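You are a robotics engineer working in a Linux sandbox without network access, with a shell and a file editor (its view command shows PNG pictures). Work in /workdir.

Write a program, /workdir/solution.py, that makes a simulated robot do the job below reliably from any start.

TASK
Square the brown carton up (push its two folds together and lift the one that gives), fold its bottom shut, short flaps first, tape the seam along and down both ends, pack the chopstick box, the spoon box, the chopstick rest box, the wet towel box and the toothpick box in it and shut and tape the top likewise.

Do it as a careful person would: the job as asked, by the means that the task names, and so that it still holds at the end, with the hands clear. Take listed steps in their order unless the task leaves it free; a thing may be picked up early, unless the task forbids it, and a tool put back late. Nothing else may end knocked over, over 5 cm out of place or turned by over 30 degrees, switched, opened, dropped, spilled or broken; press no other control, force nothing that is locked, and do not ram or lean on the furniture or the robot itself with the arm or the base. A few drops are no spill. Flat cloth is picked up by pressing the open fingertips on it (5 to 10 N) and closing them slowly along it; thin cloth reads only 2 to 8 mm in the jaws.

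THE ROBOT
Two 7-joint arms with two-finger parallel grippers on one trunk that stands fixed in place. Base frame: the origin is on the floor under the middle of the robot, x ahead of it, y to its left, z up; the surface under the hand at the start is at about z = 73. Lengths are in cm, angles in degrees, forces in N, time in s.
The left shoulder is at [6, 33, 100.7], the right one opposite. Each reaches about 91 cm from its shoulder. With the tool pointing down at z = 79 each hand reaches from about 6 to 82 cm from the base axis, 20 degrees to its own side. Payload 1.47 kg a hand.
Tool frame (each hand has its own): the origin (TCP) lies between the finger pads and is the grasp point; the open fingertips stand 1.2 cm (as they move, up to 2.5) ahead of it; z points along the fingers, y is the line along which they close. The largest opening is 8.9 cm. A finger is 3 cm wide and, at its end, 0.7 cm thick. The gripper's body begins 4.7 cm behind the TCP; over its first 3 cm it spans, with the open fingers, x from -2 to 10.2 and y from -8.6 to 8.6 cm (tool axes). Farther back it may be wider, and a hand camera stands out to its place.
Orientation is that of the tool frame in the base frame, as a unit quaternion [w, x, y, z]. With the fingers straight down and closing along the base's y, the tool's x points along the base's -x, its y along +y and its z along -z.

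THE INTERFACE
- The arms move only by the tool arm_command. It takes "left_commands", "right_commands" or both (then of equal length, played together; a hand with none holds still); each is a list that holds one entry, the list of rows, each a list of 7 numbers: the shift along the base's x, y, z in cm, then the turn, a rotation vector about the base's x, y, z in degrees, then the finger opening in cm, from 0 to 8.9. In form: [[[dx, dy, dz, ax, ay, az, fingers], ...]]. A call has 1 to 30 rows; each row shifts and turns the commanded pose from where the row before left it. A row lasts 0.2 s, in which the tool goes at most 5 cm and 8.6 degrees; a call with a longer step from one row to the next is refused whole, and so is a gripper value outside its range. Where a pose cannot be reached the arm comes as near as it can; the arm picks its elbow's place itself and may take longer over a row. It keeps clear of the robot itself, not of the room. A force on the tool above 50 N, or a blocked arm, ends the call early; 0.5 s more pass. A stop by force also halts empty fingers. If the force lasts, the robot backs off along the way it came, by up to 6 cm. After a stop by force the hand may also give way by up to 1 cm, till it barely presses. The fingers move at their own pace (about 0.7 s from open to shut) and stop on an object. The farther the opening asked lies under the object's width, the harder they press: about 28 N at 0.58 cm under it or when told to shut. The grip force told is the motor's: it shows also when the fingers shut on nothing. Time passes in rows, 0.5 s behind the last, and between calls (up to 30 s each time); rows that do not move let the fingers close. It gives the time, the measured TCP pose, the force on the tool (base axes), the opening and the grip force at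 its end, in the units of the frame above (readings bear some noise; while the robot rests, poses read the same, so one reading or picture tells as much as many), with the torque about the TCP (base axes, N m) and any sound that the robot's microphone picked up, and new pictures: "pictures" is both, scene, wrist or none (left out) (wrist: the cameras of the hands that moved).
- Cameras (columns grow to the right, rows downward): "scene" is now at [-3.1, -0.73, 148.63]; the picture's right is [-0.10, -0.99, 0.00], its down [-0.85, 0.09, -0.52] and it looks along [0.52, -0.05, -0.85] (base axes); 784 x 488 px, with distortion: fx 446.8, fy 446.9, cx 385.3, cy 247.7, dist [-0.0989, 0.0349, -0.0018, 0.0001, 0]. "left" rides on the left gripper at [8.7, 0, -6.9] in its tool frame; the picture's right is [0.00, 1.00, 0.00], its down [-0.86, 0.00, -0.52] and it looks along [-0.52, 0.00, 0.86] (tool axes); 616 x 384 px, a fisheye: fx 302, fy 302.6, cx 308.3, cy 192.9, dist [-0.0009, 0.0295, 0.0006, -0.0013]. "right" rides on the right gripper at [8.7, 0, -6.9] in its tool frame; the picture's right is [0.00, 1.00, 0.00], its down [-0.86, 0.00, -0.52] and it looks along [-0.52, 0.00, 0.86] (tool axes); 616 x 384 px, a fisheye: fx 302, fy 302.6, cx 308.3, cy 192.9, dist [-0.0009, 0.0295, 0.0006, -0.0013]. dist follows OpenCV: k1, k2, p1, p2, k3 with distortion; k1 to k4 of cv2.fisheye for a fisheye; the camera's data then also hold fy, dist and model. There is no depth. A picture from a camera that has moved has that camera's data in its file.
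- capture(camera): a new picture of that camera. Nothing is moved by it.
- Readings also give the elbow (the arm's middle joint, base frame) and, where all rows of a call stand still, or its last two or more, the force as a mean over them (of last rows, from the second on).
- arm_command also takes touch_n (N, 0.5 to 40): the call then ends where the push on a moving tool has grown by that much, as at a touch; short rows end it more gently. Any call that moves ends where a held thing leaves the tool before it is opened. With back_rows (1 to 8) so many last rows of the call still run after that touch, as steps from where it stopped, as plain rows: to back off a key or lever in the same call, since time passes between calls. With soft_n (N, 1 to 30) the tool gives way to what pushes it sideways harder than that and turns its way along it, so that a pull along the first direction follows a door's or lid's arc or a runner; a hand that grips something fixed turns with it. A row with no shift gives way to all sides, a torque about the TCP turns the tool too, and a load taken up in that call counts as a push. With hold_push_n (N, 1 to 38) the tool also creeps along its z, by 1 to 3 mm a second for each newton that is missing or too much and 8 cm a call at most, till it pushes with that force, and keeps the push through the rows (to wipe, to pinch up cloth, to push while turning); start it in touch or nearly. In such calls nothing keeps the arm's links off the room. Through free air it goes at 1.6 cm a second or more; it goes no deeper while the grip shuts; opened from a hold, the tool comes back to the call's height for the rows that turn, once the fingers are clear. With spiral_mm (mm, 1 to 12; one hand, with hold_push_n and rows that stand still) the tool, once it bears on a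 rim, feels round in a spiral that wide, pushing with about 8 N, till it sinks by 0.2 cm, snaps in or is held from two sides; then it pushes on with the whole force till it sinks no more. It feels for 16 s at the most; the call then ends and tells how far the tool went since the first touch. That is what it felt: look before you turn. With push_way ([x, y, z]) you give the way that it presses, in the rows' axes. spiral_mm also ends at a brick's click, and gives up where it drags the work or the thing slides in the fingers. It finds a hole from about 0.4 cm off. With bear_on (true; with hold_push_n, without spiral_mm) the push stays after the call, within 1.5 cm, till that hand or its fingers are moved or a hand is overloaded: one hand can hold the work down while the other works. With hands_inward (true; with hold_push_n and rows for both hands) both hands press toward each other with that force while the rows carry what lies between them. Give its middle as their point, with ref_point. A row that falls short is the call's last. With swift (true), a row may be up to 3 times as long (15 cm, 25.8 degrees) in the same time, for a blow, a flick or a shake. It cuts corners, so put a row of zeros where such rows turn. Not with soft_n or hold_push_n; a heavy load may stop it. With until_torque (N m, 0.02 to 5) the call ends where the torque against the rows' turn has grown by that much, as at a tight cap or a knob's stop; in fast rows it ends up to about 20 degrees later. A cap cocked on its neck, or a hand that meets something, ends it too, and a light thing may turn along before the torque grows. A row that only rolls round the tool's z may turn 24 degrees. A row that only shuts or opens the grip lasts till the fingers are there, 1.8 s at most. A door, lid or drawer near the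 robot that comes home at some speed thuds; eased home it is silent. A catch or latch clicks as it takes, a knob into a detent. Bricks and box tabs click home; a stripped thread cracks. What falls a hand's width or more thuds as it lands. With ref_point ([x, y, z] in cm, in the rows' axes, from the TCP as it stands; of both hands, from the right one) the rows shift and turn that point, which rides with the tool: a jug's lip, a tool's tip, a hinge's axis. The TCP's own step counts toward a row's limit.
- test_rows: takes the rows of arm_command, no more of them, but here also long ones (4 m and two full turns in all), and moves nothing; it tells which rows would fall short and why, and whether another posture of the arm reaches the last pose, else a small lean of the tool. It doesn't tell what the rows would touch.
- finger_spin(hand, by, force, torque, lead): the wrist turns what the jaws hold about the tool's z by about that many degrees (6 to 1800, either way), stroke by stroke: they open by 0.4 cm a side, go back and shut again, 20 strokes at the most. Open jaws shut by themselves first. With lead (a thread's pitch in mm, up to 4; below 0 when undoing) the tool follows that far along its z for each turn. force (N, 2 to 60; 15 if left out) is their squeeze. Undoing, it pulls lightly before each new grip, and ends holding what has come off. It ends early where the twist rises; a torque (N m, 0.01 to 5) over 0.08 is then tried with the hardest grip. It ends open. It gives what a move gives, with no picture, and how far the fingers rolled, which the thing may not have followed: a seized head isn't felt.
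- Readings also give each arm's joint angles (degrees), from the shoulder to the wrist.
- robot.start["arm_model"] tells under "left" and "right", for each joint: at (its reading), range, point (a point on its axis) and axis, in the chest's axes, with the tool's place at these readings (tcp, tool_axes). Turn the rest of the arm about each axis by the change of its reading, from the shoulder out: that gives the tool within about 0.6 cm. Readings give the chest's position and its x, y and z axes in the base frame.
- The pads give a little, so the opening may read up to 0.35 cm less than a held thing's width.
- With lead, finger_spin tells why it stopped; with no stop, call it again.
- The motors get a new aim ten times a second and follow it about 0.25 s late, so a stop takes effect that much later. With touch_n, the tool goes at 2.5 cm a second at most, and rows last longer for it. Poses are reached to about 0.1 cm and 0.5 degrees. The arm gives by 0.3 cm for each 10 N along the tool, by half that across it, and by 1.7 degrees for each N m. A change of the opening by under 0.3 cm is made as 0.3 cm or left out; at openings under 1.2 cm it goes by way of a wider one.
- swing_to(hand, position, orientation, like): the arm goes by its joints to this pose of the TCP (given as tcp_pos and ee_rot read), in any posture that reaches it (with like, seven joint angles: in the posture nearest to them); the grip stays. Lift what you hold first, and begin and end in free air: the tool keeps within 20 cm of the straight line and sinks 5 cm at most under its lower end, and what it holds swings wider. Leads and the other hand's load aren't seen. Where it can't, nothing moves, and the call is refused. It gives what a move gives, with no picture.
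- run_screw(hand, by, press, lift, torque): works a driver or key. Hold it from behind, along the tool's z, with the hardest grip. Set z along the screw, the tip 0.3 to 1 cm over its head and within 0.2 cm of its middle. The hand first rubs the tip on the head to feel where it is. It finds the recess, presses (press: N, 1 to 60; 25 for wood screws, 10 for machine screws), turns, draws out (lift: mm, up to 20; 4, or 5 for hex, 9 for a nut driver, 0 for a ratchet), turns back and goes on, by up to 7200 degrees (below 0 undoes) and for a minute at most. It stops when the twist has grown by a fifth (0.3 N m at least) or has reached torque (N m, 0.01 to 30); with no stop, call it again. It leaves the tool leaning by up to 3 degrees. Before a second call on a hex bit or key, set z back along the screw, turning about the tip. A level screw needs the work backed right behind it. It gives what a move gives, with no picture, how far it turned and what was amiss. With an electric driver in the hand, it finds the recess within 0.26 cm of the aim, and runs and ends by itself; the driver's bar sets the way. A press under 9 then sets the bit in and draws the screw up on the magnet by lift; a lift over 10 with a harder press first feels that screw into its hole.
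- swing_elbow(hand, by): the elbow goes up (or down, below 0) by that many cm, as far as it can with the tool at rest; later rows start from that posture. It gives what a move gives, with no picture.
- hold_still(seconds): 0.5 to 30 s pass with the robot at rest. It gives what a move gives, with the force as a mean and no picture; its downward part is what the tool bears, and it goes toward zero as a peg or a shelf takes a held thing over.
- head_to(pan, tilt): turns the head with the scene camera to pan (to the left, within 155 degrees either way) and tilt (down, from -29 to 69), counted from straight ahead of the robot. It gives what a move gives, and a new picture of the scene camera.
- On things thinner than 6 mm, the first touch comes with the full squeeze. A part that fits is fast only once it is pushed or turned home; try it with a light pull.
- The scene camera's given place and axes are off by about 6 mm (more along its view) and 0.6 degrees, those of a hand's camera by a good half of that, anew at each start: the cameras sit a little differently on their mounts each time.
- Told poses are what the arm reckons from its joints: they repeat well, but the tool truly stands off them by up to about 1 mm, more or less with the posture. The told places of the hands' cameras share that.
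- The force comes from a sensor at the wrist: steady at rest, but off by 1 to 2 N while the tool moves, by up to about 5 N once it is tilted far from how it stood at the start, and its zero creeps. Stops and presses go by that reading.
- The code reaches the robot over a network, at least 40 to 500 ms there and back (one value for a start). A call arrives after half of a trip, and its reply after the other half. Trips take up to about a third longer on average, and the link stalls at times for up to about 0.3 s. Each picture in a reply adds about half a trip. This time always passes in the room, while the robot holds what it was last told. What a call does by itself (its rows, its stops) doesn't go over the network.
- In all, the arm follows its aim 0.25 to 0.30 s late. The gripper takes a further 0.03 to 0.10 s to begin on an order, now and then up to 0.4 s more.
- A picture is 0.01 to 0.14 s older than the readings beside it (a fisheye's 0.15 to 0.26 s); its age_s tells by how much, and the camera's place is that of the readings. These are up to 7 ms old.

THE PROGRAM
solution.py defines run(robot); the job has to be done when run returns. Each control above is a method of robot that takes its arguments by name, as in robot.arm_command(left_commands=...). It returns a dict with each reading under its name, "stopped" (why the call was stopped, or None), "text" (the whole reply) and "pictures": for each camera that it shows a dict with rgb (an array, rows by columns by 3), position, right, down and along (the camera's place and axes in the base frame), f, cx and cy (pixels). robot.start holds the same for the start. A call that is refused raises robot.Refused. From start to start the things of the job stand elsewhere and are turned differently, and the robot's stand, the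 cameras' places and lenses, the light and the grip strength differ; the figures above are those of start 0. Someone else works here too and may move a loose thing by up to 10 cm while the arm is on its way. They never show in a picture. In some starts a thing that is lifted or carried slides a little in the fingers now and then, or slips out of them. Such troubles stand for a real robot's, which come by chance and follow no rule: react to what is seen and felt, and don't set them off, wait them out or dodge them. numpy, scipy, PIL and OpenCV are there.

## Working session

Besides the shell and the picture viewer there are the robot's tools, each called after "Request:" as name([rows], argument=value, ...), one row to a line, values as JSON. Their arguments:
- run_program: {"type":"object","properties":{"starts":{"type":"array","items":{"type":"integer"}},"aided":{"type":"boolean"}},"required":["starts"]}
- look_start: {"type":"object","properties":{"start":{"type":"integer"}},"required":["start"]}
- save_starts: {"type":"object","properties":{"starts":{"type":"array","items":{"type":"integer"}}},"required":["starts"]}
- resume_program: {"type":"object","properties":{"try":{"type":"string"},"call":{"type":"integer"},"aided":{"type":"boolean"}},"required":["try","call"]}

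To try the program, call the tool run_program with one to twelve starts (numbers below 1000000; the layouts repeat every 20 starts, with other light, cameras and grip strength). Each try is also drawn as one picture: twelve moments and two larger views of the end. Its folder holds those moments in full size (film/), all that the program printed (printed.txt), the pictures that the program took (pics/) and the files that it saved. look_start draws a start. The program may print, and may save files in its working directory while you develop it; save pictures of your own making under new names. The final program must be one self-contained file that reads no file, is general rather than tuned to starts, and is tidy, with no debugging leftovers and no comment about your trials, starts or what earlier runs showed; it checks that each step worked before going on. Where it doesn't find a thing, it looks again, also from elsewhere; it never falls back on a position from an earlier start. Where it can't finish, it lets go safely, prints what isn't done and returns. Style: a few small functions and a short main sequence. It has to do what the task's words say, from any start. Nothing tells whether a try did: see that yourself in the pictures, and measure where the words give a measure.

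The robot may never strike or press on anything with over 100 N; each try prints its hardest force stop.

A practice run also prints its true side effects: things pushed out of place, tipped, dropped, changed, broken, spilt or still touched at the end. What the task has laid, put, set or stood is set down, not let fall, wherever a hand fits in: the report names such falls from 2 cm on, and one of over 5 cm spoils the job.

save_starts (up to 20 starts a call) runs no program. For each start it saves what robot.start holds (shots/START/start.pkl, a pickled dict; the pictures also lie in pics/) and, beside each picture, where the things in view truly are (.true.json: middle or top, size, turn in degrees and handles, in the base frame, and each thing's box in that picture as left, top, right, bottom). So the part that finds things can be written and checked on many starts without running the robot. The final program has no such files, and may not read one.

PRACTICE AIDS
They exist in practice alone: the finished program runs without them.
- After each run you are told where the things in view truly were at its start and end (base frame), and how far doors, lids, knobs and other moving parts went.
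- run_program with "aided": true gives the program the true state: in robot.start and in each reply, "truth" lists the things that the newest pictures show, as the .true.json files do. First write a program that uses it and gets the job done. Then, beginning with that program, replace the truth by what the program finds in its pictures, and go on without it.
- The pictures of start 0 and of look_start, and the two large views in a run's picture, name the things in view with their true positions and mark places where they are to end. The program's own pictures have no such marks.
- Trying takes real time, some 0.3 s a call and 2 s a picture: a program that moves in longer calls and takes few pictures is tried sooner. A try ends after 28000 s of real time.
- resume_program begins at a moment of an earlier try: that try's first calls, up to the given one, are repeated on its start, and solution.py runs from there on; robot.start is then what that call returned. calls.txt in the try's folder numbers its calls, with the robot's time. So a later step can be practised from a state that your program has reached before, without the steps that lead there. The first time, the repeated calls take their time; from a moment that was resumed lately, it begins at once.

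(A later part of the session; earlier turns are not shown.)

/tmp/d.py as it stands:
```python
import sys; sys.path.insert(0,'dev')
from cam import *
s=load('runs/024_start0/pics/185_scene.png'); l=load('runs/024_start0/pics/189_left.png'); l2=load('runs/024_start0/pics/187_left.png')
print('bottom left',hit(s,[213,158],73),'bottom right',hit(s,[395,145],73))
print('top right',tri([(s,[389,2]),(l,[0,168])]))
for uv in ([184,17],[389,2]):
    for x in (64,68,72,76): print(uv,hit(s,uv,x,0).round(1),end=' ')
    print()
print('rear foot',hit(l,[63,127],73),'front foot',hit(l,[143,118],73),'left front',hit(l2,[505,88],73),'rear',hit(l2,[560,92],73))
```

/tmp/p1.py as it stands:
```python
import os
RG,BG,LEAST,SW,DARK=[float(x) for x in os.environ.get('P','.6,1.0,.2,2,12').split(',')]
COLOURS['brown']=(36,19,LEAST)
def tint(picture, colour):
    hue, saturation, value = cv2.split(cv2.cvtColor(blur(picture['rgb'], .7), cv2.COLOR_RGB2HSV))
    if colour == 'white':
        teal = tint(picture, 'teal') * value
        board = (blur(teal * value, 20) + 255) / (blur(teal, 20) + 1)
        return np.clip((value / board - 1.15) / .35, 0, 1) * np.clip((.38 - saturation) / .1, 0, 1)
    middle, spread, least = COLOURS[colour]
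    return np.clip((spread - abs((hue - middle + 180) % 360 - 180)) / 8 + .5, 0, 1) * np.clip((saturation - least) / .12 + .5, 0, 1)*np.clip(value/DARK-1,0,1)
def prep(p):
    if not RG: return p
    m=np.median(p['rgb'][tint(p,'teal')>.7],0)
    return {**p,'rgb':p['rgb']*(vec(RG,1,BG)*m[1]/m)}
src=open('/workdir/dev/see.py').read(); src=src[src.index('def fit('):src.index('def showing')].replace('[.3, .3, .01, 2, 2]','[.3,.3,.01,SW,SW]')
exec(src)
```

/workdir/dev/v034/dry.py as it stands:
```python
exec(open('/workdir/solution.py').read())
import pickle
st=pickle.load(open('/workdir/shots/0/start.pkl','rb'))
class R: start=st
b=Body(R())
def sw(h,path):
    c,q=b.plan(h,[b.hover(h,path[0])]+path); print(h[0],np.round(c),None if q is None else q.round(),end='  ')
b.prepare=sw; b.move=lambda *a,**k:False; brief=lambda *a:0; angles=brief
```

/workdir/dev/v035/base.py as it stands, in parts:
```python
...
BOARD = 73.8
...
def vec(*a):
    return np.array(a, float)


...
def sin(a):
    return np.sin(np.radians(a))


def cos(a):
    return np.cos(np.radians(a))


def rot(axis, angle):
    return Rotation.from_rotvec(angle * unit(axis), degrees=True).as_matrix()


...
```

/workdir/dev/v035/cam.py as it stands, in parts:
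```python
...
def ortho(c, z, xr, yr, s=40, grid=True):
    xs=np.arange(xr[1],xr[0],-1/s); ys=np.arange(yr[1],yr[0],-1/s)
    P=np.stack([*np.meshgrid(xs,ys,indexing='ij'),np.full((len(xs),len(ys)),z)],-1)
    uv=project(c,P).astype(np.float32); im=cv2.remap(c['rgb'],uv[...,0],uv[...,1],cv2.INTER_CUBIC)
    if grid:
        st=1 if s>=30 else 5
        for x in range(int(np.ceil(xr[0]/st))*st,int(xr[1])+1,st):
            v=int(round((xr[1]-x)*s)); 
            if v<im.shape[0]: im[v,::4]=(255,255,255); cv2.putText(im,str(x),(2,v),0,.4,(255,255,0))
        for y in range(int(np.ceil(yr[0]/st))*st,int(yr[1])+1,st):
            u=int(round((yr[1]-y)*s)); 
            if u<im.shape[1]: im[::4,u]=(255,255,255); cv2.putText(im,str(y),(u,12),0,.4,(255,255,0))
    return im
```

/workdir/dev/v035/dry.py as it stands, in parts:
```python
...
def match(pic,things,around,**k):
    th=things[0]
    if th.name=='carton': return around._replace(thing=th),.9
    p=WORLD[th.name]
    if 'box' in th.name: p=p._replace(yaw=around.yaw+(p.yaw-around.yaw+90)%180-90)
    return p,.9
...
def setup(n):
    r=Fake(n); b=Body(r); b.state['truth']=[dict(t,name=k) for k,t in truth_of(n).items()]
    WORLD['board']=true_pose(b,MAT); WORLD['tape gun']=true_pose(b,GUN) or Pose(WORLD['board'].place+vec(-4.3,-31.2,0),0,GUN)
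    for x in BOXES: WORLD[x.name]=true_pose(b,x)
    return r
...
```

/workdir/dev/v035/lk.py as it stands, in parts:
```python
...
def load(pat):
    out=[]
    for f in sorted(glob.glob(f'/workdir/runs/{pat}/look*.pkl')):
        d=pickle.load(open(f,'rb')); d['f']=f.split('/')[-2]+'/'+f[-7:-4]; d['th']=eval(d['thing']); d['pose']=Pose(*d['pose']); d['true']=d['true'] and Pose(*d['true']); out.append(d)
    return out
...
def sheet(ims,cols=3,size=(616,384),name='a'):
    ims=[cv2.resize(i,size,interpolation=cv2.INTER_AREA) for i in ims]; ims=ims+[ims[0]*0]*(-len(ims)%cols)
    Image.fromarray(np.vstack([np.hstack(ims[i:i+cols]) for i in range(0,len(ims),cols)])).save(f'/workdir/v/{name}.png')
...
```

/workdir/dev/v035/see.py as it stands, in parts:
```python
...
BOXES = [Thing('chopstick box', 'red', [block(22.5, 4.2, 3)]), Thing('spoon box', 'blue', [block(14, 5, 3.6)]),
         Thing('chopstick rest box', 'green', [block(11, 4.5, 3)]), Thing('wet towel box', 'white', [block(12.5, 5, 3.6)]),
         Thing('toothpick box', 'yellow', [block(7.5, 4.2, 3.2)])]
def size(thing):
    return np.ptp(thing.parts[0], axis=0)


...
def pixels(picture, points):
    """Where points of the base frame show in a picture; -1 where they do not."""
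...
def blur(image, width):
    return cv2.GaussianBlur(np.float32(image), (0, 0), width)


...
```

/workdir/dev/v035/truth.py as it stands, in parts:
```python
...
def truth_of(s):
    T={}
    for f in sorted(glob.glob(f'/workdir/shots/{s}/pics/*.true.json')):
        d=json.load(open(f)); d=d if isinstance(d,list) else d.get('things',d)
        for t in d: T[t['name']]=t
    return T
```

```bash
cd /workdir; for P in .58,1.02,.2,20,12 .56,1.04,.17,20,12 .58,1.0,.2,20,12; do echo "== $P"; P=$P python3 dev/ev.py /tmp/p1.py | sed 's/np.float64//g; s/035_start//g' | cut -c1-200 | grep -v -E '^(GUN |LYING|BOXES.0)'; done; echo FIND; TAG=find python3 dev/ev.py | sed 's/np.float32//g; s/035_start//g' | cut -c1-200;  TAG=find P=.58,1.02,.2,20,12 python3 dev/ev.py /tmp/p1.py | sed 's/np.float32//g; s/035_start//g' | cut -c1-200
```

```text
== .58,1.02,.2,20,12
BOXES[1] 30 med [-0.03, 0.0, -0.14] p90 [0.31, 0.48, 0.64] q10/50 [0.28, 0.38, 0.53] low 11 bad 0
BOXES[2] 45 med [-0.04, 0.0, 0.01] p90 [0.28, 0.32, 0.52] q10/50 [0.38, 0.4, 0.63] low 20 bad 0
BOXES[3] 16 med [-0.04, 0.22, -0.26] p90 [0.25, 0.35, 0.72] q10/50 [0.54, 0.66, 0.98] low 0 bad 0
BOXES[4] 10 med [-0.13, -0.04, -0.05] p90 [1.33, 1.86, 4.97] q10/50 [0.16, 0.42, 0.62] low 3 bad 1 ('034_start3/048', [-10.6, -15.4, -30.0], (0.16))
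FLAT 19 med [-0.02, 0.17, -0.12] p90 [0.24, 0.24, 1.11] q10/50 [0.47, 0.5, 0.56] low 2 bad 0
GUNS[0] 26 med [0.18, 0.08, 0.58] p90 [0.46, 0.38, 1.04] q10/50 [0.46, 0.51, 0.65] low 2 bad 1 ('36/004', [0.8, -0.1, 1.3], (0.54))
HALF_SHUT 164 med [0.07, 0.03, 0.0] p90 [0.21, 0.22, 0.54] q10/50 [0.35, 0.61, 0.75] low 6 bad 2 ('36/026', [-0.1, -0.8, -0.1], (0.8)) ('31/018', [0.8, 0.2, -1.1], (0.35))
SHUT 26 med [0.07, 0.0, 0.14] p90 [0.14, 0.21, 0.49] q10/50 [0.68, 0.69, 0.8] low 0 bad 0
STANDING 23 med [-0.03, -0.07, -0.28] p90 [0.17, 0.24, 0.81] q10/50 [0.43, 0.48, 0.67] low 3 bad 0
TUBE 16 med [-0.0, 0.96, -0.03] p90 [0.22, 1.02, 0.43] q10/50 [0.62, 0.67, 0.78] low 0 bad 15 ('0/008', [0.0, 1.0, -0.0], (0.93)) ('2/009', [0.0, 0.9, -0.2], (0.93)) ('29/008', [0.1, 1.0, -0.5], (0.93
== .56,1.04,.17,20,12
BOXES[1] 30 med [-0.03, 0.01, -0.19] p90 [0.31, 0.48, 0.59] q10/50 [0.32, 0.42, 0.57] low 9 bad 0
BOXES[2] 45 med [-0.03, 0.02, -0.06] p90 [0.29, 0.33, 0.54] q10/50 [0.38, 0.4, 0.61] low 18 bad 0
BOXES[3] 16 med [-0.04, 0.23, -0.22] p90 [0.25, 0.37, 0.81] q10/50 [0.3, 0.66, 0.97] low 1 bad 1 ('26/051', [0.1, -10.0, 39.0], (0.3))
BOXES[4] 10 med [-0.14, -0.05, 0.13] p90 [1.34, 1.83, 4.98] q10/50 [0.21, 0.42, 0.68] low 3 bad 1 ('034_start3/048', [-10.5, -15.0, -30.0], (0.21))
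FLAT 19 med [-0.03, 0.17, -0.11] p90 [0.23, 0.23, 1.16] q10/50 [0.48, 0.5, 0.56] low 3 bad 0
GUNS[0] 26 med [0.18, 0.08, 0.57] p90 [0.44, 0.38, 1.09] q10/50 [0.43, 0.47, 0.59] low 6 bad 1 ('36/004', [0.8, -0.1, 1.5], (0.52))
HALF_SHUT 164 med [0.07, 0.04, 0.01] p90 [0.21, 0.21, 0.54] q10/50 [0.42, 0.6, 0.75] low 6 bad 1 ('31/018', [0.9, 0.1, -0.6], (0.42))
SHUT 26 med [0.07, 0.01, 0.11] p90 [0.15, 0.21, 0.57] q10/50 [0.68, 0.71, 0.8] low 0 bad 0
STANDING 23 med [-0.02, -0.07, -0.27] p90 [0.15, 0.25, 0.82] q10/50 [0.41, 0.47, 0.66] low 3 bad 0
TUBE 16 med [-0.0, 0.96, 0.01] p90 [0.21, 1.02, 0.36] q10/50 [0.63, 0.66, 0.8] low 0 bad 15 ('0/008', [0.0, 1.0, -0.0], (0.93)) ('2/009', [0.0, 0.9, -0.2], (0.93)) ('29/008', [0.0, 1.0, -0.4], (0.92))
== .58,1.0,.2,20,12
BOXES[1] 30 med [-0.04, 0.01, -0.13] p90 [0.32, 0.49, 0.65] q10/50 [0.27, 0.37, 0.52] low 13 bad 0
BOXES[2] 45 med [-0.04, 0.0, -0.01] p90 [0.26, 0.33, 0.73] q10/50 [0.39, 0.42, 0.67] low 19 bad 0
BOXES[3] 16 med [-0.08, 0.3, -0.26] p90 [0.25, 0.38, 0.97] q10/50 [0.32, 0.63, 0.97] low 1 bad 1 ('26/052', [-12.9, 9.6, 10.4], (0.32))
BOXES[4] 10 med [-0.13, -0.05, 0.14] p90 [1.32, 1.89, 4.76] q10/50 [0.18, 0.42, 0.67] low 3 bad 1 ('034_start3/048', [-10.6, -15.5, -30.1], (0.18))
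FLAT 19 med [-0.02, 0.17, -0.14] p90 [0.25, 0.24, 1.12] q10/50 [0.47, 0.51, 0.55] low 2 bad 0
GUNS[0] 26 med [0.18, 0.08, 0.59] p90 [0.45, 0.37, 1.11] q10/50 [0.46, 0.52, 0.67] low 2 bad 1 ('36/004', [0.8, -0.1, 1.4], (0.57))
HALF_SHUT 164 med [0.07, 0.04, 0.02] p90 [0.22, 0.22, 0.56] q10/50 [0.35, 0.61, 0.76] low 5 bad 2 ('36/026', [-0.0, -0.8, -0.1], (0.81)) ('36/032', [-0.1, -0.8, 0.4], (0.78))
SHUT 26 med [0.08, 0.0, 0.13] p90 [0.15, 0.23, 0.49] q10/50 [0.61, 0.69, 0.79] low 0 bad 0
STANDING 23 med [-0.02, -0.06, -0.31] p90 [0.2, 0.25, 0.8] q10/50 [0.45, 0.5, 0.67] low 3 bad 0
TUBE 16 med [-0.01, 0.95, -0.04] p90 [0.24, 1.02, 0.38] q10/50 [0.62, 0.67, 0.8] low 0 bad 15 ('2/009', [0.0, 0.9, -0.2], (0.94)) ('0/008', [0.0, 1.0, -0.1], (0.93)) ('29/008', [0.1, 1.0, -0.4], (0.93
FIND
BOXES[0] 12 med [0.25, -0.5, 1.0] p90 [1.0, 1.45, 2.0] q10/50 [0.55, 0.55, 0.58] low 0 bad 0
BOXES[1] 21 med [0.5, -0.5, -1.0] p90 [1.0, 1.5, 4.0] q10/50 [0.3, 0.5, 0.65] low 3 bad 1 ('034_start6/002', [11.0, -2.5, -49.0], (0.3))
BOXES[2] 15 med [0.0, -0.5, -1.0] p90 [1.0, 1.0, 4.0] q10/50 [0.48, 0.51, 0.6] low 1 bad 0
BOXES[3] 14 med [0.5, -0.5, 1.0] p90 [0.5, 1.0, 1.0] q10/50 [0.25, 0.32, 0.38] low 14 bad 0
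BOXES[4] 7 med [0.5, 0.0, 0.0] p90 [1.4, 1.2, 6.8] q10/50 [0.47, 0.5, 0.56] low 1 bad 0
FLAT 19 med [0.5, 0.5, 2.0] p90 [1.0, 1.1, 3.0] q10/50 [0.59, 0.6, 0.68] low 0 bad 0
GUNS[0] 10 med [-0.25, 0.0, -1.0] p90 [0.55, 1.0, 2.1] q10/50 [0.59, 0.6, 0.63] low 0 bad 0
HALF_SHUT 154 med [1.0, 0.0, 1.43] p90 [2.0, 1.0, 3.0] q10/50 [0.14, 0.26, 0.37] low 147 bad 7 ('21/041', [-4.0, 1.0, -1.0], (0.26)) ('21/063', [-4.0, 0.5, 3.0], (0.26)) ('33/017', [0.0, 0.0, -13.6], 
LYING 10 med [0.5, -0.0, 2.0] p90 [1.1, 1.0, 3.0] q10/50 [0.34, 0.35, 0.44] low 9 bad 0
SHUT 21 med [1.0, -0.5, -1.0] p90 [2.0, 1.5, 3.11] q10/50 [0.32, 0.34, 0.41] low 16 bad 0
STANDING 16 med [1.0, -0.0, 1.35] p90 [2.0, 1.0, 8.0] q10/50 [0.19, 0.27, 0.32] low 16 bad 1 ('29/009', [2.0, -1.0, -13.0], (0.3))
TUBE 22 med [0.75, 1.0, 1.5] p90 [1.5, 2.0, 2.45] q10/50 [0.36, 0.39, 0.46] low 19 bad 0
BOXES[0] 12 med [0.25, -0.5, 1.0] p90 [1.0, 1.45, 2.0] q10/50 [0.55, 0.55, 0.57] low 0 bad 0
BOXES[1] 21 med [0.5, -0.5, -1.0] p90 [1.0, 1.5, 4.0] q10/50 [0.31, 0.53, 0.6] low 2 bad 1 ('034_start6/002', [12.0, -2.0, -49.0], (0.31))
BOXES[2] 15 med [-0.5, -0.5, -1.0] p90 [1.0, 1.0, 4.6] q10/50 [0.52, 0.55, 0.59] low 0 bad 0
BOXES[3] 14 med [0.0, -0.5, 1.0] p90 [0.5, 1.0, 1.7] q10/50 [0.23, 0.36, 0.37] low 13 bad 0
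BOXES[4] 7 med [0.5, 0.0, 0.0] p90 [1.4, 1.2, 6.8] q10/50 [0.54, 0.55, 0.56] low 0 bad 0
FLAT 19 med [0.5, 0.5, 2.0] p90 [1.0, 1.1, 3.0] q10/50 [0.63, 0.65, 0.71] low 0 bad 0
GUNS[0] 10 med [0.0, 0.0, -1.0] p90 [0.55, 1.0, 2.1] q10/50 [0.63, 0.63, 0.66] low 0 bad 0
HALF_SHUT 154 med [1.0, 0.0, 1.97] p90 [2.0, 1.0, 2.79] q10/50 [0.11, 0.29, 0.4] low 147 bad 1 ('33/017', [4.0, 0.0, -3.6], (0.28))
LYING 10 med [0.75, -0.0, 2.0] p90 [1.1, 1.05, 3.0] q10/50 [0.41, 0.41, 0.44] low 9 bad 0
SHUT 21 med [1.0, -0.5, 1.89] p90 [2.0, 1.5, 2.99] q10/50 [0.37, 0.41, 0.48] low 13 bad 0
STANDING 16 med [1.0, -0.0, 1.7] p90 [1.75, 0.75, 3.0] q10/50 [0.23, 0.25, 0.35] low 16 bad 0
TUBE 22 med [0.75, 1.0, 1.5] p90 [1.5, 2.0, 2.5] q10/50 [0.42, 0.43, 0.48] low 20 bad 0
```

```bash
cd /workdir; cat > /tmp/ring.py <<'E'
exec(open('/workdir/dev/lk.py').read())
import json,re
from scipy.optimize import differential_evolution
def pic(f):
    j=json.load(open(f[:-3]+'json')); return {**j,'rgb':np.array(Image.open(f).convert('RGB')),'position':vec(8.7,0,-6.9),'right':Y,'down':vec(-.857,0,-.515),'along':vec(-.515,0,.857)}
def ring(p,r=3.8):
    a=np.arange(0,360,5); return p[:3]+np.c_[r*cos(a),r*sin(a),0*a]@rot(Y,p[3]).T
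def seat(P):
    red,green,blue=cv2.split(np.log(blur(P['rgb'],1.5)+8))
    layers=np.dstack([blur(red,8)-red,green-red])
    def at(p,r): return cv2.remap(layers,pixels(P,ring(p,r)[None]),None,cv2.INTER_LINEAR,borderMode=cv2.BORDER_REPLICATE)[0]
    def cost(p): return -(at(p,3.8)[:,0]+W*(at(p,4.1)[:,1]-at(p,3.4)[:,1])).mean()
    r=differential_evolution(cost,[(5.5,9),(-3.5,-1.7),(-4.5,-.5),(-20,20)],seed=0,polish=False,popsize=12,tol=.005)
    return r.x,r.fun
W=float(sys.argv[1]); ims=[]
for run in sys.argv[2:]:
    T=[l for l in open(f'/workdir/runs/{run}/printed.txt') if re.match(r' *\d+ gun (\[|None)',l)]
    F=[f for f in sorted(glob.glob(f'/workdir/runs/{run}/pics/*right.png'),key=lambda f:int(f.split('/')[-1].split('_')[0])) if tint(pic(f),'red')[:250,:330].mean()>.6]
    print(run,len(T),len(F))
    for t,f in zip(T,F):
        P=pic(f); t0=time.time(); p,c=seat(P); roller=p[:3]+rot(Y,p[3])@vec(11.45,5.95,2.5)
        print('  ',t[6:32],p.round(2).tolist(),'roller',roller,'%.2f %.1fs'%(c,time.time()-t0))
        im=P['rgb'].copy(); cv2.polylines(im,[np.int32(pixels(P,ring(p)))],False,(0,255,0)); ims.append(im)
sheet(ims[:12],4,(462,288))
E
python3 /tmp/ring.py 1 035_start0 035_start36 035_start28 035_start2 035_start39 035_start29 034_start3
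```

```text
035_start0 3 2
   gun [ 3.7 -1.7  0.1] 67 T  [7.4, -3.19, -3.98, 20.0] roller [19.   2.8 -5.6] -0.78 1.0s
   gun [ 4.  -1.8  0.4] 94 T  [7.6, -2.65, -1.82, -3.17] roller [18.9  3.3  1.3] -0.84 1.0s
035_start36 2 2
   gun [ 4.7 -1.7  1.3] 53 T  [8.04, -3.1, -2.58, 12.6] roller [19.8  2.8 -2.6] -0.99 0.8s
   gun [ 4.9 -1.7  1.5] 80 T  [8.3, -3.13, -2.2, 11.6] roller [20.   2.8 -2.1] -1.07 0.7s
035_start28 6 5
   gun [ 3.8 -1.7  0.1] 66 T  [9.0, -1.75, -4.4, 10.38] roller [20.7  4.2 -4. ] -0.80 0.5s
   gun [ 4.  -1.7  0.3] 93 T  [7.59, -2.53, -2.92, 14.63] roller [19.3  3.4 -3.4] -0.63 0.6s
   gun [ 4.2 -1.6  0.1] 92 T  [6.98, -2.43, -1.91, 1.92] roller [18.5  3.5  0.2] -0.93 0.7s
   gun [ 3.8 -1.7  0. ] 67 T  [8.58, -1.7, -3.1, -1.66] roller [20.   4.2 -0.3] -0.49 1.3s
   gun [ 3.8 -1.8  0. ] 89 T  [8.89, -1.7, -4.08, 9.59] roller [20.6  4.2 -3.5] -0.50 1.3s
035_start2 6 5
   gun [ 3.8 -1.7  0.1] 66 T  [7.53, -3.04, -4.24, 18.37] roller [19.2  2.9 -5.5] -0.83 1.1s
   gun [ 3.9 -1.7  0. ] 89 T  [7.33, -2.86, -3.63, 13.46] roller [19.   3.1 -3.9] -0.60 1.3s
   gun [ 3.9 -1.7 -0. ] 90 T  [8.78, -2.77, -4.45, 2.01] roller [20.3  3.2 -2.4] -0.65 0.5s
   gun [ 3.7 -1.7  0. ] 67 T  [8.06, -2.76, -4.45, 14.69] roller [19.8  3.2 -4.9] -0.79 1.0s
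   gun [ 4.  -1.7  0.3] 94 T  [7.88, -3.07, -4.05, 19.98] roller [19.5  2.9 -5.6] -0.52 1.2s
035_start39 6 5
   gun [ 3.8 -1.7  0.1] 67 T  [8.7, -2.87, -4.44, 17.7] roller [20.4  3.1 -5.5] -0.73 0.4s
   gun [ 4.1 -1.6  0.3] 92 T  [7.8, -3.01, -3.06, 18.34] roller [19.5  2.9 -4.3] -0.61 0.9s
   gun [ 3.9 -1.7  0.1] 91 T  [8.7, -2.86, -4.45, 17.47] roller [20.4  3.1 -5.5] -0.73 0.7s
   gun [ 3.8 -1.7  0. ] 66 T  [8.58, -1.71, -2.97, 0.8] roller [20.1  4.2 -0.6] -0.69 0.6s
   gun [ 3.8 -1.5  0.1] 89 T  [8.28, -1.77, -3.5, -4.37] roller [19.5  4.2 -0.1] -0.59 0.6s
035_start29 7 6
   gun [ 3.8 -1.7  0. ] 66 T  [8.99, -1.71, -3.3, -11.35] roller [19.7  4.2  1.4] -0.78 0.9s
   gun [ 3.7 -1.7 -0. ] 67 T  [8.7, -1.71, -3.33, -7.15] roller [19.8  4.2  0.6] -0.69 0.9s
   gun [ 3.8 -1.7  0. ] 90 T  [8.61, -2.0, -3.26, -6.57] roller [19.7  4.   0.5] -0.73 0.7s
   gun [ 3.7 -1.8  0. ] 67 T  [9.0, -1.75, -3.27, -11.99] roller [19.7  4.2  1.6] -0.73 0.7s
   gun [ 3.8 -1.7 -0. ] 89 T  [7.14, -3.06, -2.54, 2.1] roller [18.7  2.9 -0.5] -0.81 0.7s
   gun [ 3.8 -1.8 -0. ] 66 T  [8.9, -1.77, -2.95, -4.7] roller [20.1  4.2  0.5] -0.61 0.6s
034_start3 8 8
   gun [ 3.7 -1.7  0.2] 67 T  [7.25, -3.06, -3.6, 18.6] roller [18.9  2.9 -4.9] -0.76 1.0s
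   gun [ 3.7 -1.8  0.1] 89 T  [8.69, -1.7, -3.16, -4.36] roller [19.9  4.2  0.2] -0.67 1.0s
   gun [ 3.7 -1.7  0.1] 90 T  [7.35, -3.03, -3.82, 19.83] roller [19.   2.9 -5.4] -0.62 1.2s
   gun [ 4.  -1.7  0.3] 64 T  [8.33, -2.85, -4.47, 19.64] roller [20.   3.1 -6. ] -0.70 0.8s
   gun [ 4.  -1.9  0.3] 87 T  [8.98, -2.24, -4.46, 13.04] roller [20.7  3.7 -4.6] -0.64 0.7s
   gun [ 3.8 -1.8  0.1] 67 T  [6.99, -2.7, -2.14, 2.46] roller [18.5  3.3 -0.1] -0.94 0.7s
   gun [ 3.7 -1.9  0.1] 89 T  [7.23, -3.07, -3.69, 19.5] roller [18.9  2.9 -5.2] -0.67 0.9s
   gun [ 3.8 -1.7  0.1] 90 T  [8.39, -3.08, -4.43, 5.11] roller [20.   2.9 -3. ] -0.48 0.8s
```

View /workdir/v/a.png

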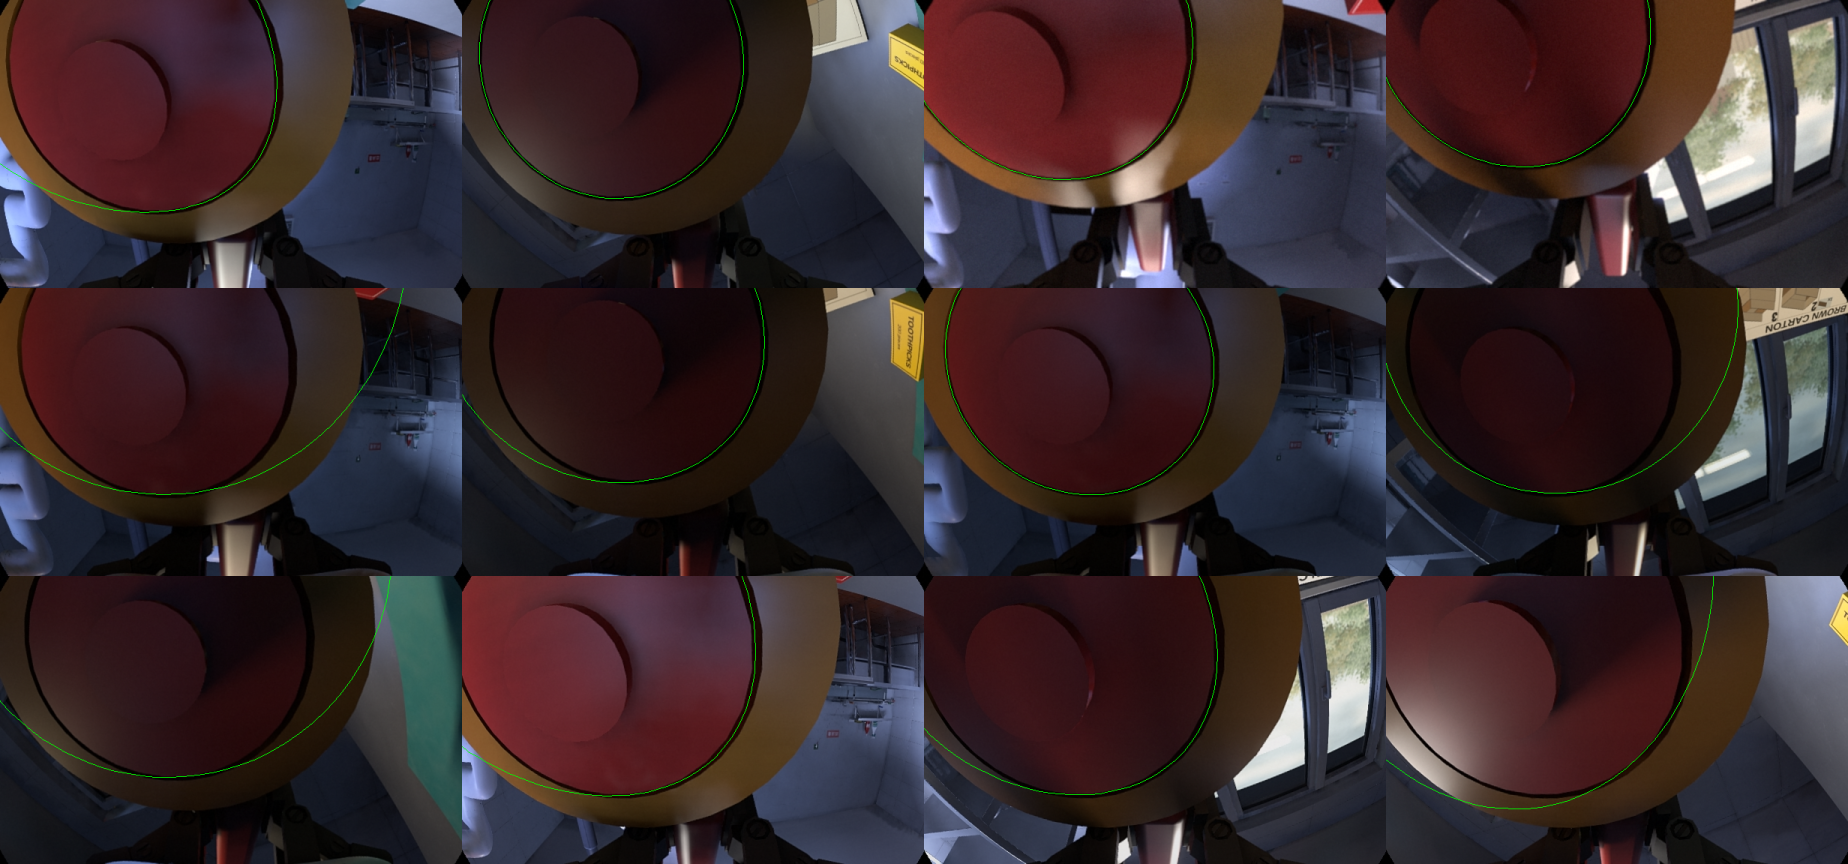

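```bash
cd /workdir; python3 - <<'E'
s=open('/tmp/ring.py').read()
a=s.index('def ring'); b=s.index('W=float')
s=s[:a]+'''def ring(p,r=3.5):
    a=np.arange(70,291,5); return p[:3]+np.c_[r*cos(a),r*sin(a),0*a]@rot(Y,p[3]).T
def seat(P):
    shade=np.log(blur(P['rgb'][...,0],1.5)+8)
    dark=np.minimum(cv2.morphologyEx(shade,cv2.MORPH_BLACKHAT,np.ones((21,21))),.5)
    rng=np.random.default_rng(0); a=np.arange(70,291,5)
    best,spread=vec(7.3,-2.6,-2.5,0),vec(1.5,.7,1.3,18)
    for width in (9,6,4,3,2,1.5,1.5):
        p=best+rng.uniform(-1,1,(4000,4))*spread
        x,y=3.5*cos(a),3.5*sin(a)
        pts=p[:,None,:3]+np.stack([x*cos(p[:,3:]),y+0*p[:,3:],-x*sin(p[:,3:])],2)
        sc=cv2.remap(blur(dark,width),pixels(P,pts),None,cv2.INTER_LINEAR).mean(1)
        best,spread=p[sc.argmax()],spread*W
    return best,sc.max()
'''+s[b:]
s=s.replace("[:250,:330].mean()>.6","[:250,:330].mean()>.45")
open('/tmp/ring.py','w').write(s)
E
python3 /tmp/ring.py .65 035_start0 035_start36 035_start28 035_start2 035_start39 035_start29 034_start3 035_start31 035_start37
```

```text
035_start0 3 2
   gun [ 3.7 -1.7  0.1] 67 T  [7.25, -2.53, -2.56, 0.12] roller [18.7  3.4 -0.1] 0.48 0.2s
   gun [ 4.  -1.8  0.4] 94 T  [7.71, -2.44, -2.22, -3.61] roller [19.   3.5  1. ] 0.49 0.2s
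035_start36 2 2
   gun [ 4.7 -1.7  1.3] 53 T  [7.86, -2.91, -2.87, 15.73] roller [19.6  3.  -3.6] 0.39 0.2s
   gun [ 4.9 -1.7  1.5] 80 T  [8.35, -2.72, -1.32, -9.63] roller [19.2  3.2  3.1] 0.32 0.2s
035_start28 6 5
   gun [ 3.8 -1.7  0.1] 66 T  [7.21, -2.21, -2.4, 1.31] roller [18.7  3.7 -0.2] 0.48 0.2s
   gun [ 4.  -1.7  0.3] 93 T  [7.79, -1.96, -2.14, -2.89] roller [19.1  4.   0.9] 0.49 0.2s
   gun [ 4.2 -1.6  0.1] 92 T  [7.19, -2.22, -2.31, 0.86] roller [18.7  3.7  0. ] 0.48 0.2s
   gun [ 3.8 -1.7  0. ] 67 T  [7.27, -2.21, -2.32, -0.16] roller [18.7  3.7  0.2] 0.47 0.2s
   gun [ 3.8 -1.8  0. ] 89 T  [7.5, -1.86, -2.38, 0.34] roller [19.   4.1  0.1] 0.49 0.2s
035_start2 6 6
   gun [ 3.8 -1.7  0.1] 66 T  [7.34, -2.4, -3.11, 2.76] roller [18.9  3.6 -1.2] 0.44 0.2s
   gun [ 3.9 -1.7  0. ] 89 T  [7.33, -2.4, -3.11, 3.1] roller [18.9  3.5 -1.2] 0.43 0.2s
   gun [ 3.9 -1.7 -0. ] 90 T  [7.54, -2.32, -3.21, 1.76] roller [19.1  3.6 -1.1] 0.44 0.2s
   gun [ 3.7 -1.7  0. ] 67 T  [7.41, -2.4, -3.16, 1.35] roller [18.9  3.5 -0.9] 0.44 0.2s
   gun [ 4.  -1.7  0.3] 94 T  [7.92, -2.37, -2.57, -4.21] roller [19.2  3.6  0.8] 0.49 0.2s
   gun [ 4.  -1.7  0.3] 93 T  [7.9, -2.3, -2.7, -3.07] roller [19.2  3.7  0.4] 0.49 0.2s
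035_start39 6 6
   gun [ 3.8 -1.7  0.1] 67 T  [7.55, -2.56, -2.1, 0.63] roller [19.   3.4  0.3] 0.48 0.2s
   gun [ 4.1 -1.6  0.3] 92 T  [7.9, -2.58, -1.85, -1.92] roller [19.3  3.4  1. ] 0.48 0.2s
   gun [ 3.9 -1.7  0.1] 91 T  [7.91, -2.48, -2.03, -0.79] roller [19.3  3.5  0.6] 0.49 0.2s
   gun [ 3.8 -1.7  0. ] 66 T  [7.52, -2.59, -2.16, 1.24] roller [19.   3.4  0.1] 0.48 0.2s
   gun [ 3.8 -1.5  0.1] 89 T  [7.53, -2.57, -2.16, 1.05] roller [19.   3.4  0.1] 0.48 0.2s
   gun [ 3.7 -1.8  0. ] 90 T  [7.54, -2.51, -2.22, 1.8] roller [19.1  3.4 -0.1] 0.48 0.2s
035_start29 7 7
   gun [ 3.8 -1.7  0. ] 66 T  [7.2, -2.82, -2.84, 2.2] roller [18.7  3.1 -0.8] 0.44 0.2s
   gun [ 3.7 -1.7 -0. ] 67 T  [7.23, -2.79, -2.78, 1.39] roller [18.7  3.2 -0.6] 0.45 0.2s
   gun [ 3.8 -1.7  0. ] 90 T  [7.25, -2.82, -2.75, 0.82] roller [18.7  3.1 -0.4] 0.44 0.2s
   gun [ 3.7 -1.8  0. ] 67 T  [7.18, -2.84, -2.85, 1.75] roller [18.7  3.1 -0.7] 0.44 0.2s
   gun [ 3.8 -1.7 -0. ] 89 T  [7.22, -2.84, -2.86, 1.76] roller [18.7  3.1 -0.7] 0.44 0.2s
   gun [ 3.8 -1.8 -0. ] 66 T  [7.23, -2.82, -2.86, 2.04] roller [18.8  3.1 -0.8] 0.44 0.2s
   gun [ 4.1 -1.8  0.4] 95 T  [7.88, -2.79, -2.1, -5.47] roller [19.   3.2  1.5] 0.49 0.2s
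034_start3 8 8
   gun [ 3.7 -1.7  0.2] 67 T  [7.21, -2.47, -2.47, 0.82] roller [18.7  3.5 -0.1] 0.48 0.2s
   gun [ 3.7 -1.8  0.1] 89 T  [7.19, -2.48, -2.45, 0.83] roller [18.7  3.5 -0.1] 0.47 0.2s
   gun [ 3.7 -1.7  0.1] 90 T  [7.23, -2.4, -2.53, 1.26] roller [18.7  3.6 -0.3] 0.48 0.2s
   gun [ 4.  -1.7  0.3] 64 T  [7.32, -2.48, -2.42, 3.8] roller [18.9  3.5 -0.7] 0.48 0.2s
   gun [ 4.  -1.9  0.3] 87 T  [7.36, -2.47, -2.42, 3.22] roller [18.9  3.5 -0.6] 0.47 0.2s
   gun [ 3.8 -1.8  0.1] 67 T  [7.16, -2.47, -2.52, 2.02] roller [18.7  3.5 -0.4] 0.48 0.2s
   gun [ 3.7 -1.9  0.1] 89 T  [7.22, -2.45, -2.53, 1.15] roller [18.7  3.5 -0.3] 0.47 0.2s
   gun [ 3.8 -1.7  0.1] 90 T  [7.22, -2.41, -2.58, 1.51] roller [18.7  3.5 -0.4] 0.48 0.2s
035_start31 4 0
035_start37 6 6
   gun [ 3.7 -1.8  0.1] 67 T  [7.43, -2.45, -2.35, 1.88] roller [19.   3.5 -0.2] 0.48 0.2s
   gun [ 3.7 -1.7  0.1] 89 T  [7.5, -2.42, -2.36, 1.09] roller [19.   3.5 -0.1] 0.47 0.2s
   gun [ 3.7 -1.7 -0. ] 90 T  [7.49, -2.39, -2.42, 1.91] roller [19.   3.6 -0.3] 0.48 0.2s
   gun [ 3.8 -1.7  0.1] 66 T  [7.56, -2.45, -2.34, 0.95] roller [19.1  3.5 -0. ] 0.48 0.2s
   gun [ 3.8 -1.7 -0. ] 89 T  [7.56, -2.45, -2.34, 0.95] roller [19.1  3.5 -0. ] 0.48 0.2s
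   gun [ 3.9 -1.7 -0.1] 90 T  [7.66, -2.37, -2.4, 0.68] roller [19.1  3.6 -0. ] 0.49 0.2s
```

```bash
cd /workdir; cat dev/dry.py; cat dev/truth.py | head -30
```

```text
import sys,pickle,os,time; sys.path.insert(0,'/workdir/dev')
from truth import truth_of
os.system('OUT=/tmp/sol_%d.py sh /workdir/dev/mk.sh'%os.getpid())
exec(open('/tmp/sol_%d.py'%os.getpid()).read())
VERB=os.environ.get('V')
class Fake:
    class Refused(Exception): pass
    def __init__(s,n):
        s.start=pickle.load(open(f'/workdir/shots/{n}/start.pkl','rb')); s.arms={h:Arm(s.start,h) for h in HANDS}
        s.q={h:np.array([s.start[h+'_joint angles']],float) for h in HANDS}; s.cmd={h:[x[0] for x in s.arms[h].forward(s.q[h])[:2]] for h in HANDS}; s.w={h:8.9 for h in HANDS}
    def reply(s):
        r={'stopped':None,'heard':'rip','t':0}
        for h in HANDS:
            p,R=s.cmd[h]; r[h+'_tcp_pos']=p; r[h+'_ee_rot']=np.roll(Rotation.from_matrix(R).as_quat(),1); r[h+'_joint angles']=s.q[h][0]; r[h+'_width']=max(s.w[h],2.2); r[h+'_contact_force']=vec(0,15*SIDE[h],0)
        return r
    def arm_command(s,**k):
        for h in HANDS:
            worst=None
            for row in k.get(h+'_commands',[[]])[0]:
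                p,R=s.cmd[h]; s.cmd[h]=[p+row[:3],Rotation.from_rotvec(row[3:6],degrees=True).as_matrix()@R]; s.w[h]=row[6]
                q0=s.q[h]; q,ok=s.arms[h].inverse(s.cmd[h],q0,4)
                if not ok[0]: q,ok=s.arms[h].inverse(s.cmd[h],q,12)
                s.q[h]=q; t,T,P,_=s.arms[h].forward(q); e=np.linalg.norm(t[0]-s.cmd[h][0]); d=np.abs(q-q0).max(); a=s.arms[h]
                margin=np.minimum(q[0]-a.range[:,0],a.range[:,1]-q[0]).min()
                bad=(not ok[0])*100+e+(d>30)*d+(margin<4)*1+(P[0,3,2]<95)*1
                if VERB and VERB in STEP[0]: print('     ',h[0],s.cmd[h][0],q[0].round(),round(d))
                if bad>.9 and (worst is None or bad>worst[0]): worst=(bad,s.cmd[h][0],q[0].round(),round(e,1),round(d),round(margin),P[0,3,2].round())
            if worst:
                f=sys._getframe(); names=[]
                while f and f.f_code.co_name!='attempt': names.append(f'{f.f_code.co_name}:{f.f_lineno}'); f=f.f_back
                print('  !',STEP[0],h,[n for n in names[1:] if not n.startswith(('move','go:'))][:2],*worst[1:])
        return s.reply()
    def swing_to(s,hand,like,**k):
        s.q[hand]=np.array([like]); s.cmd[hand]=[x[0] for x in s.arms[hand].forward(s.q[hand])[:2]]; return s.reply()
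    def hold_still(s,seconds): return s.reply()
STEP=['start']; WORLD={}
def dbg(b,tag,*a):
    if tag=='swing' and a[1]>30: print('  cost',STEP[0],*a)
def AID(b,p,t=0): return p
def require(c,t):
    if not c and 'reach' in t: raise OutOfReach(t)
def match(pic,things,around,**k):
    th=things[0]
    if th.name=='carton': return around._replace(thing=th),.9
    p=WORLD[th.name]
    if 'box' in th.name: p=p._replace(yaw=around.yaw+(p.yaw-around.yaw+90)%180-90)
    return p,.9
def fit(pic,pose): return pose,.9
def moved(*a): return False
_taped=taped
def taped(*a):
    with np.errstate(all='ignore'): _taped(*a)
    return True
def showing(*a): return np.zeros(1)
def look(self,c):
    self.seen[c]=self.robot.start['pictures'][c]; return self.seen[c]
Body.look=look
def press(self,hand,way,force,stiffness=25,most=2,rest=0): self.nudge(hand,way*most/4); return most/4
Body.press=press
_att=attempt
def attempt(body,step,*args):
    STEP[0]=step.__name__+' '+(label(args[0]) if args and isinstance(args[0],Thing) else '')
    if os.environ.get('ONLY') and step.__name__ not in os.environ['ONLY'].split(',')+['<lambda>','find_gun']: return
    try: return step(body,*args)
    except Trouble as t: print('  TROUBLE',STEP[0],t); body.retire(*HANDS)
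def setup(n):
    r=Fake(n); b=Body(r); b.state['truth']=[dict(t,name=k) for k,t in truth_of(n).items()]
    WORLD['board']=true_pose(b,MAT); WORLD['tape gun']=true_pose(b,GUN) or Pose(WORLD['board'].place+vec(-4.3,-31.2,0),0,GUN)
    for x in BOXES: WORLD[x.name]=true_pose(b,x)
    return r
if __name__=='__main__':
  for n in map(int,sys.argv[1:]):
    t=time.time(); print('layout',n); r=setup(n); run(r); print('   %.0f s'%(time.time()-t))
import json,glob,pickle
import numpy as np
def truth_of(s):
    T={}
    for f in sorted(glob.glob(f'/workdir/shots/{s}/pics/*.true.json')):
        d=json.load(open(f)); d=d if isinstance(d,list) else d.get('things',d)
        for t in d: T[t['name']]=t
    return T
```

```bash
cd /workdir/dev; python3 - <<'E'
import sys; sys.argv=['x']
exec(open('dry.py').read().split("if __name__")[0])
from scipy.spatial import cKDTree
def outline(p,L,W,off=(0,0)):
    t=np.linspace(-1,1,41); P=np.r_[np.c_[t*L/2,0*t+W/2],np.c_[t*L/2,0*t-W/2],np.c_[0*t+L/2,t*W/2],np.c_[0*t-L/2,t*W/2]]+off
    return p.place[:2]+P@rot(Z,p.yaw)[:2,:2].T
for n in range(20):
    setup(n); b=WORLD['board']; T=truth_of(n)
    place=np.clip(vec(53,0,BOARD),b.place-[7,6,0],b.place+[7.5,5,0]); yaw=1.1*place[1]
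    w=place+rot(Z,yaw)@vec(-24.5,14.4+15.8+-1.7,0)
    gaps=[]
    for i,x in enumerate(BOXES[1:4],1):
        p=WORLD[x.name]
        if p is None: gaps.append(None); continue
        side=outline(p,3,size(x)[1]); gaps.append(round(min([cKDTree(outline(WORLD[o.name],*size(o)[:2])).query(side)[0].min() for o in BOXES[i+1:] if WORLD[o.name]]+[9]),1))
    c=WORLD['chopstick box']; lf=[t for k,t in T.items() if 'leaf' in k or 'card' in k]
    print(n,'board',b.place[:2],round(b.yaw),'spot',place[:2],'wrist-shoulder %.1f'%np.linalg.norm(w[:2]-[6,33]),'gaps',*gaps,'chop',c and (c.place-b.place)[:2],c and c.yaw, lf and (np.array(lf[0]['centre'])-b.place)[:2])
E
```

```text
0 board [44.1  1.1] 0 spot [51.6  0. ] wrist-shoulder 21.6 gaps 3.1 1.8 6.4 chop [  3.2 -45.6] 166.0 []
1 board [65.9  1. ] 0 spot [58.9  0. ] wrist-shoulder 28.8 gaps 3.1 3.2 2.3 chop [  4.2 -45.4] 146.0 []
2 board [44.6 -5.2] 1 spot [52.1 -0.2] wrist-shoulder 22.2 gaps 2.7 2.8 4.7 chop [  0.8 -42. ] 1.0 []
3 board [49.6 -4.1] 1 spot [53.  0.] wrist-shoulder 22.9 gaps 3.1 5.4 5.6 chop [  0.6 -42. ] 1.0 []
4 board [43.7 -4. ] 0 spot [51.2  0. ] wrist-shoulder 21.2 gaps 9.0 6.3 7.8 chop [  1.9 -42.4] 6.0 []
5 board [45.1  3.5] 1 spot [52.6  0. ] wrist-shoulder 22.6 gaps 3.8 2.1 3.1 chop [  4.5 -43.6] 171.0 [32.  -4.9]
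6 board [49.8 11.5] 0 spot [53.   5.5] wrist-shoulder 19.7 gaps 3.5 9 4.8 chop [  8.3 -43.7] 169.0 []
7 board [45.3 -5.5] 1 spot [52.8 -0.5] wrist-shoulder 23.1 gaps 6.4 4.8 4.4 chop [ -4.3 -45.8] -162.0 []
8 board [38.4  3. ] 0 spot [45.9  0. ] wrist-shoulder 16.0 gaps 3.1 3.2 7.3 chop [  0.1 -42. ] 0.0 []
9 board [40.2 -0.1] -1 spot [47.7  0. ] wrist-shoulder 17.8 gaps 6.4 6.2 9 chop [  0.7 -45.2] -178.0 []
10 board [44.7 -4. ] -1 spot [52.2  0. ] wrist-shoulder 22.2 gaps 4.3 4.8 4.2 chop [ -3.8 -46.4] -6.0 []
11 board [40.7  7.7] 0 spot [48.2  1.7] wrist-shoulder 17.2 gaps 3.1 3.2 4.3 chop [  0.2 -42. ] 0.0 [28.9 12.6]
12 board [45.5 -0.5] 1 spot [53.  0.] wrist-shoulder 22.9 gaps 3.0 3.4 5.9 chop [  3.  -42.4] 1.0 []
13 board [ 45.2 -11.9] -1 spot [52.7 -6.9] wrist-shoulder 27.5 gaps 3.4 2.3 6.1 chop [ -7.  -44.1] -15.0 []
14 board [49.6 11.6] 1 spot [53.   5.6] wrist-shoulder 19.7 gaps 3.1 3.1 4.3 chop [  9.6 -46.3] 176.0 []
15 board [49.5  4.5] 0 spot [53.  0.] wrist-shoulder 22.9 gaps 6.1 7.6 9 chop [ -0.3 -42. ] 0.0 []
16 board [39.5 -0.4] -1 spot [47.  0.] wrist-shoulder 17.1 gaps 5.2 9 9 chop [ -0.9 -46.4] -146.0 [35.9  5.4]
17 board [40.  4.] 0 spot [47.5  0. ] wrist-shoulder 17.6 gaps 8.0 3.2 5.9 chop [  0. -42.] 0.0 [33.3  3.9]
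18 board [64.8  4.1] 0 spot [57.8  0. ] wrist-shoulder 27.7 gaps 3.1 3.2 1.4 chop [  5.3 -46.6] 5.0 []
19 board [ 40.4 -10.7] 0 spot [47.9 -5.7] wrist-shoulder 22.0 gaps 3.1 3.2 7.5 chop [ 10. -41.] -10.0 []
```

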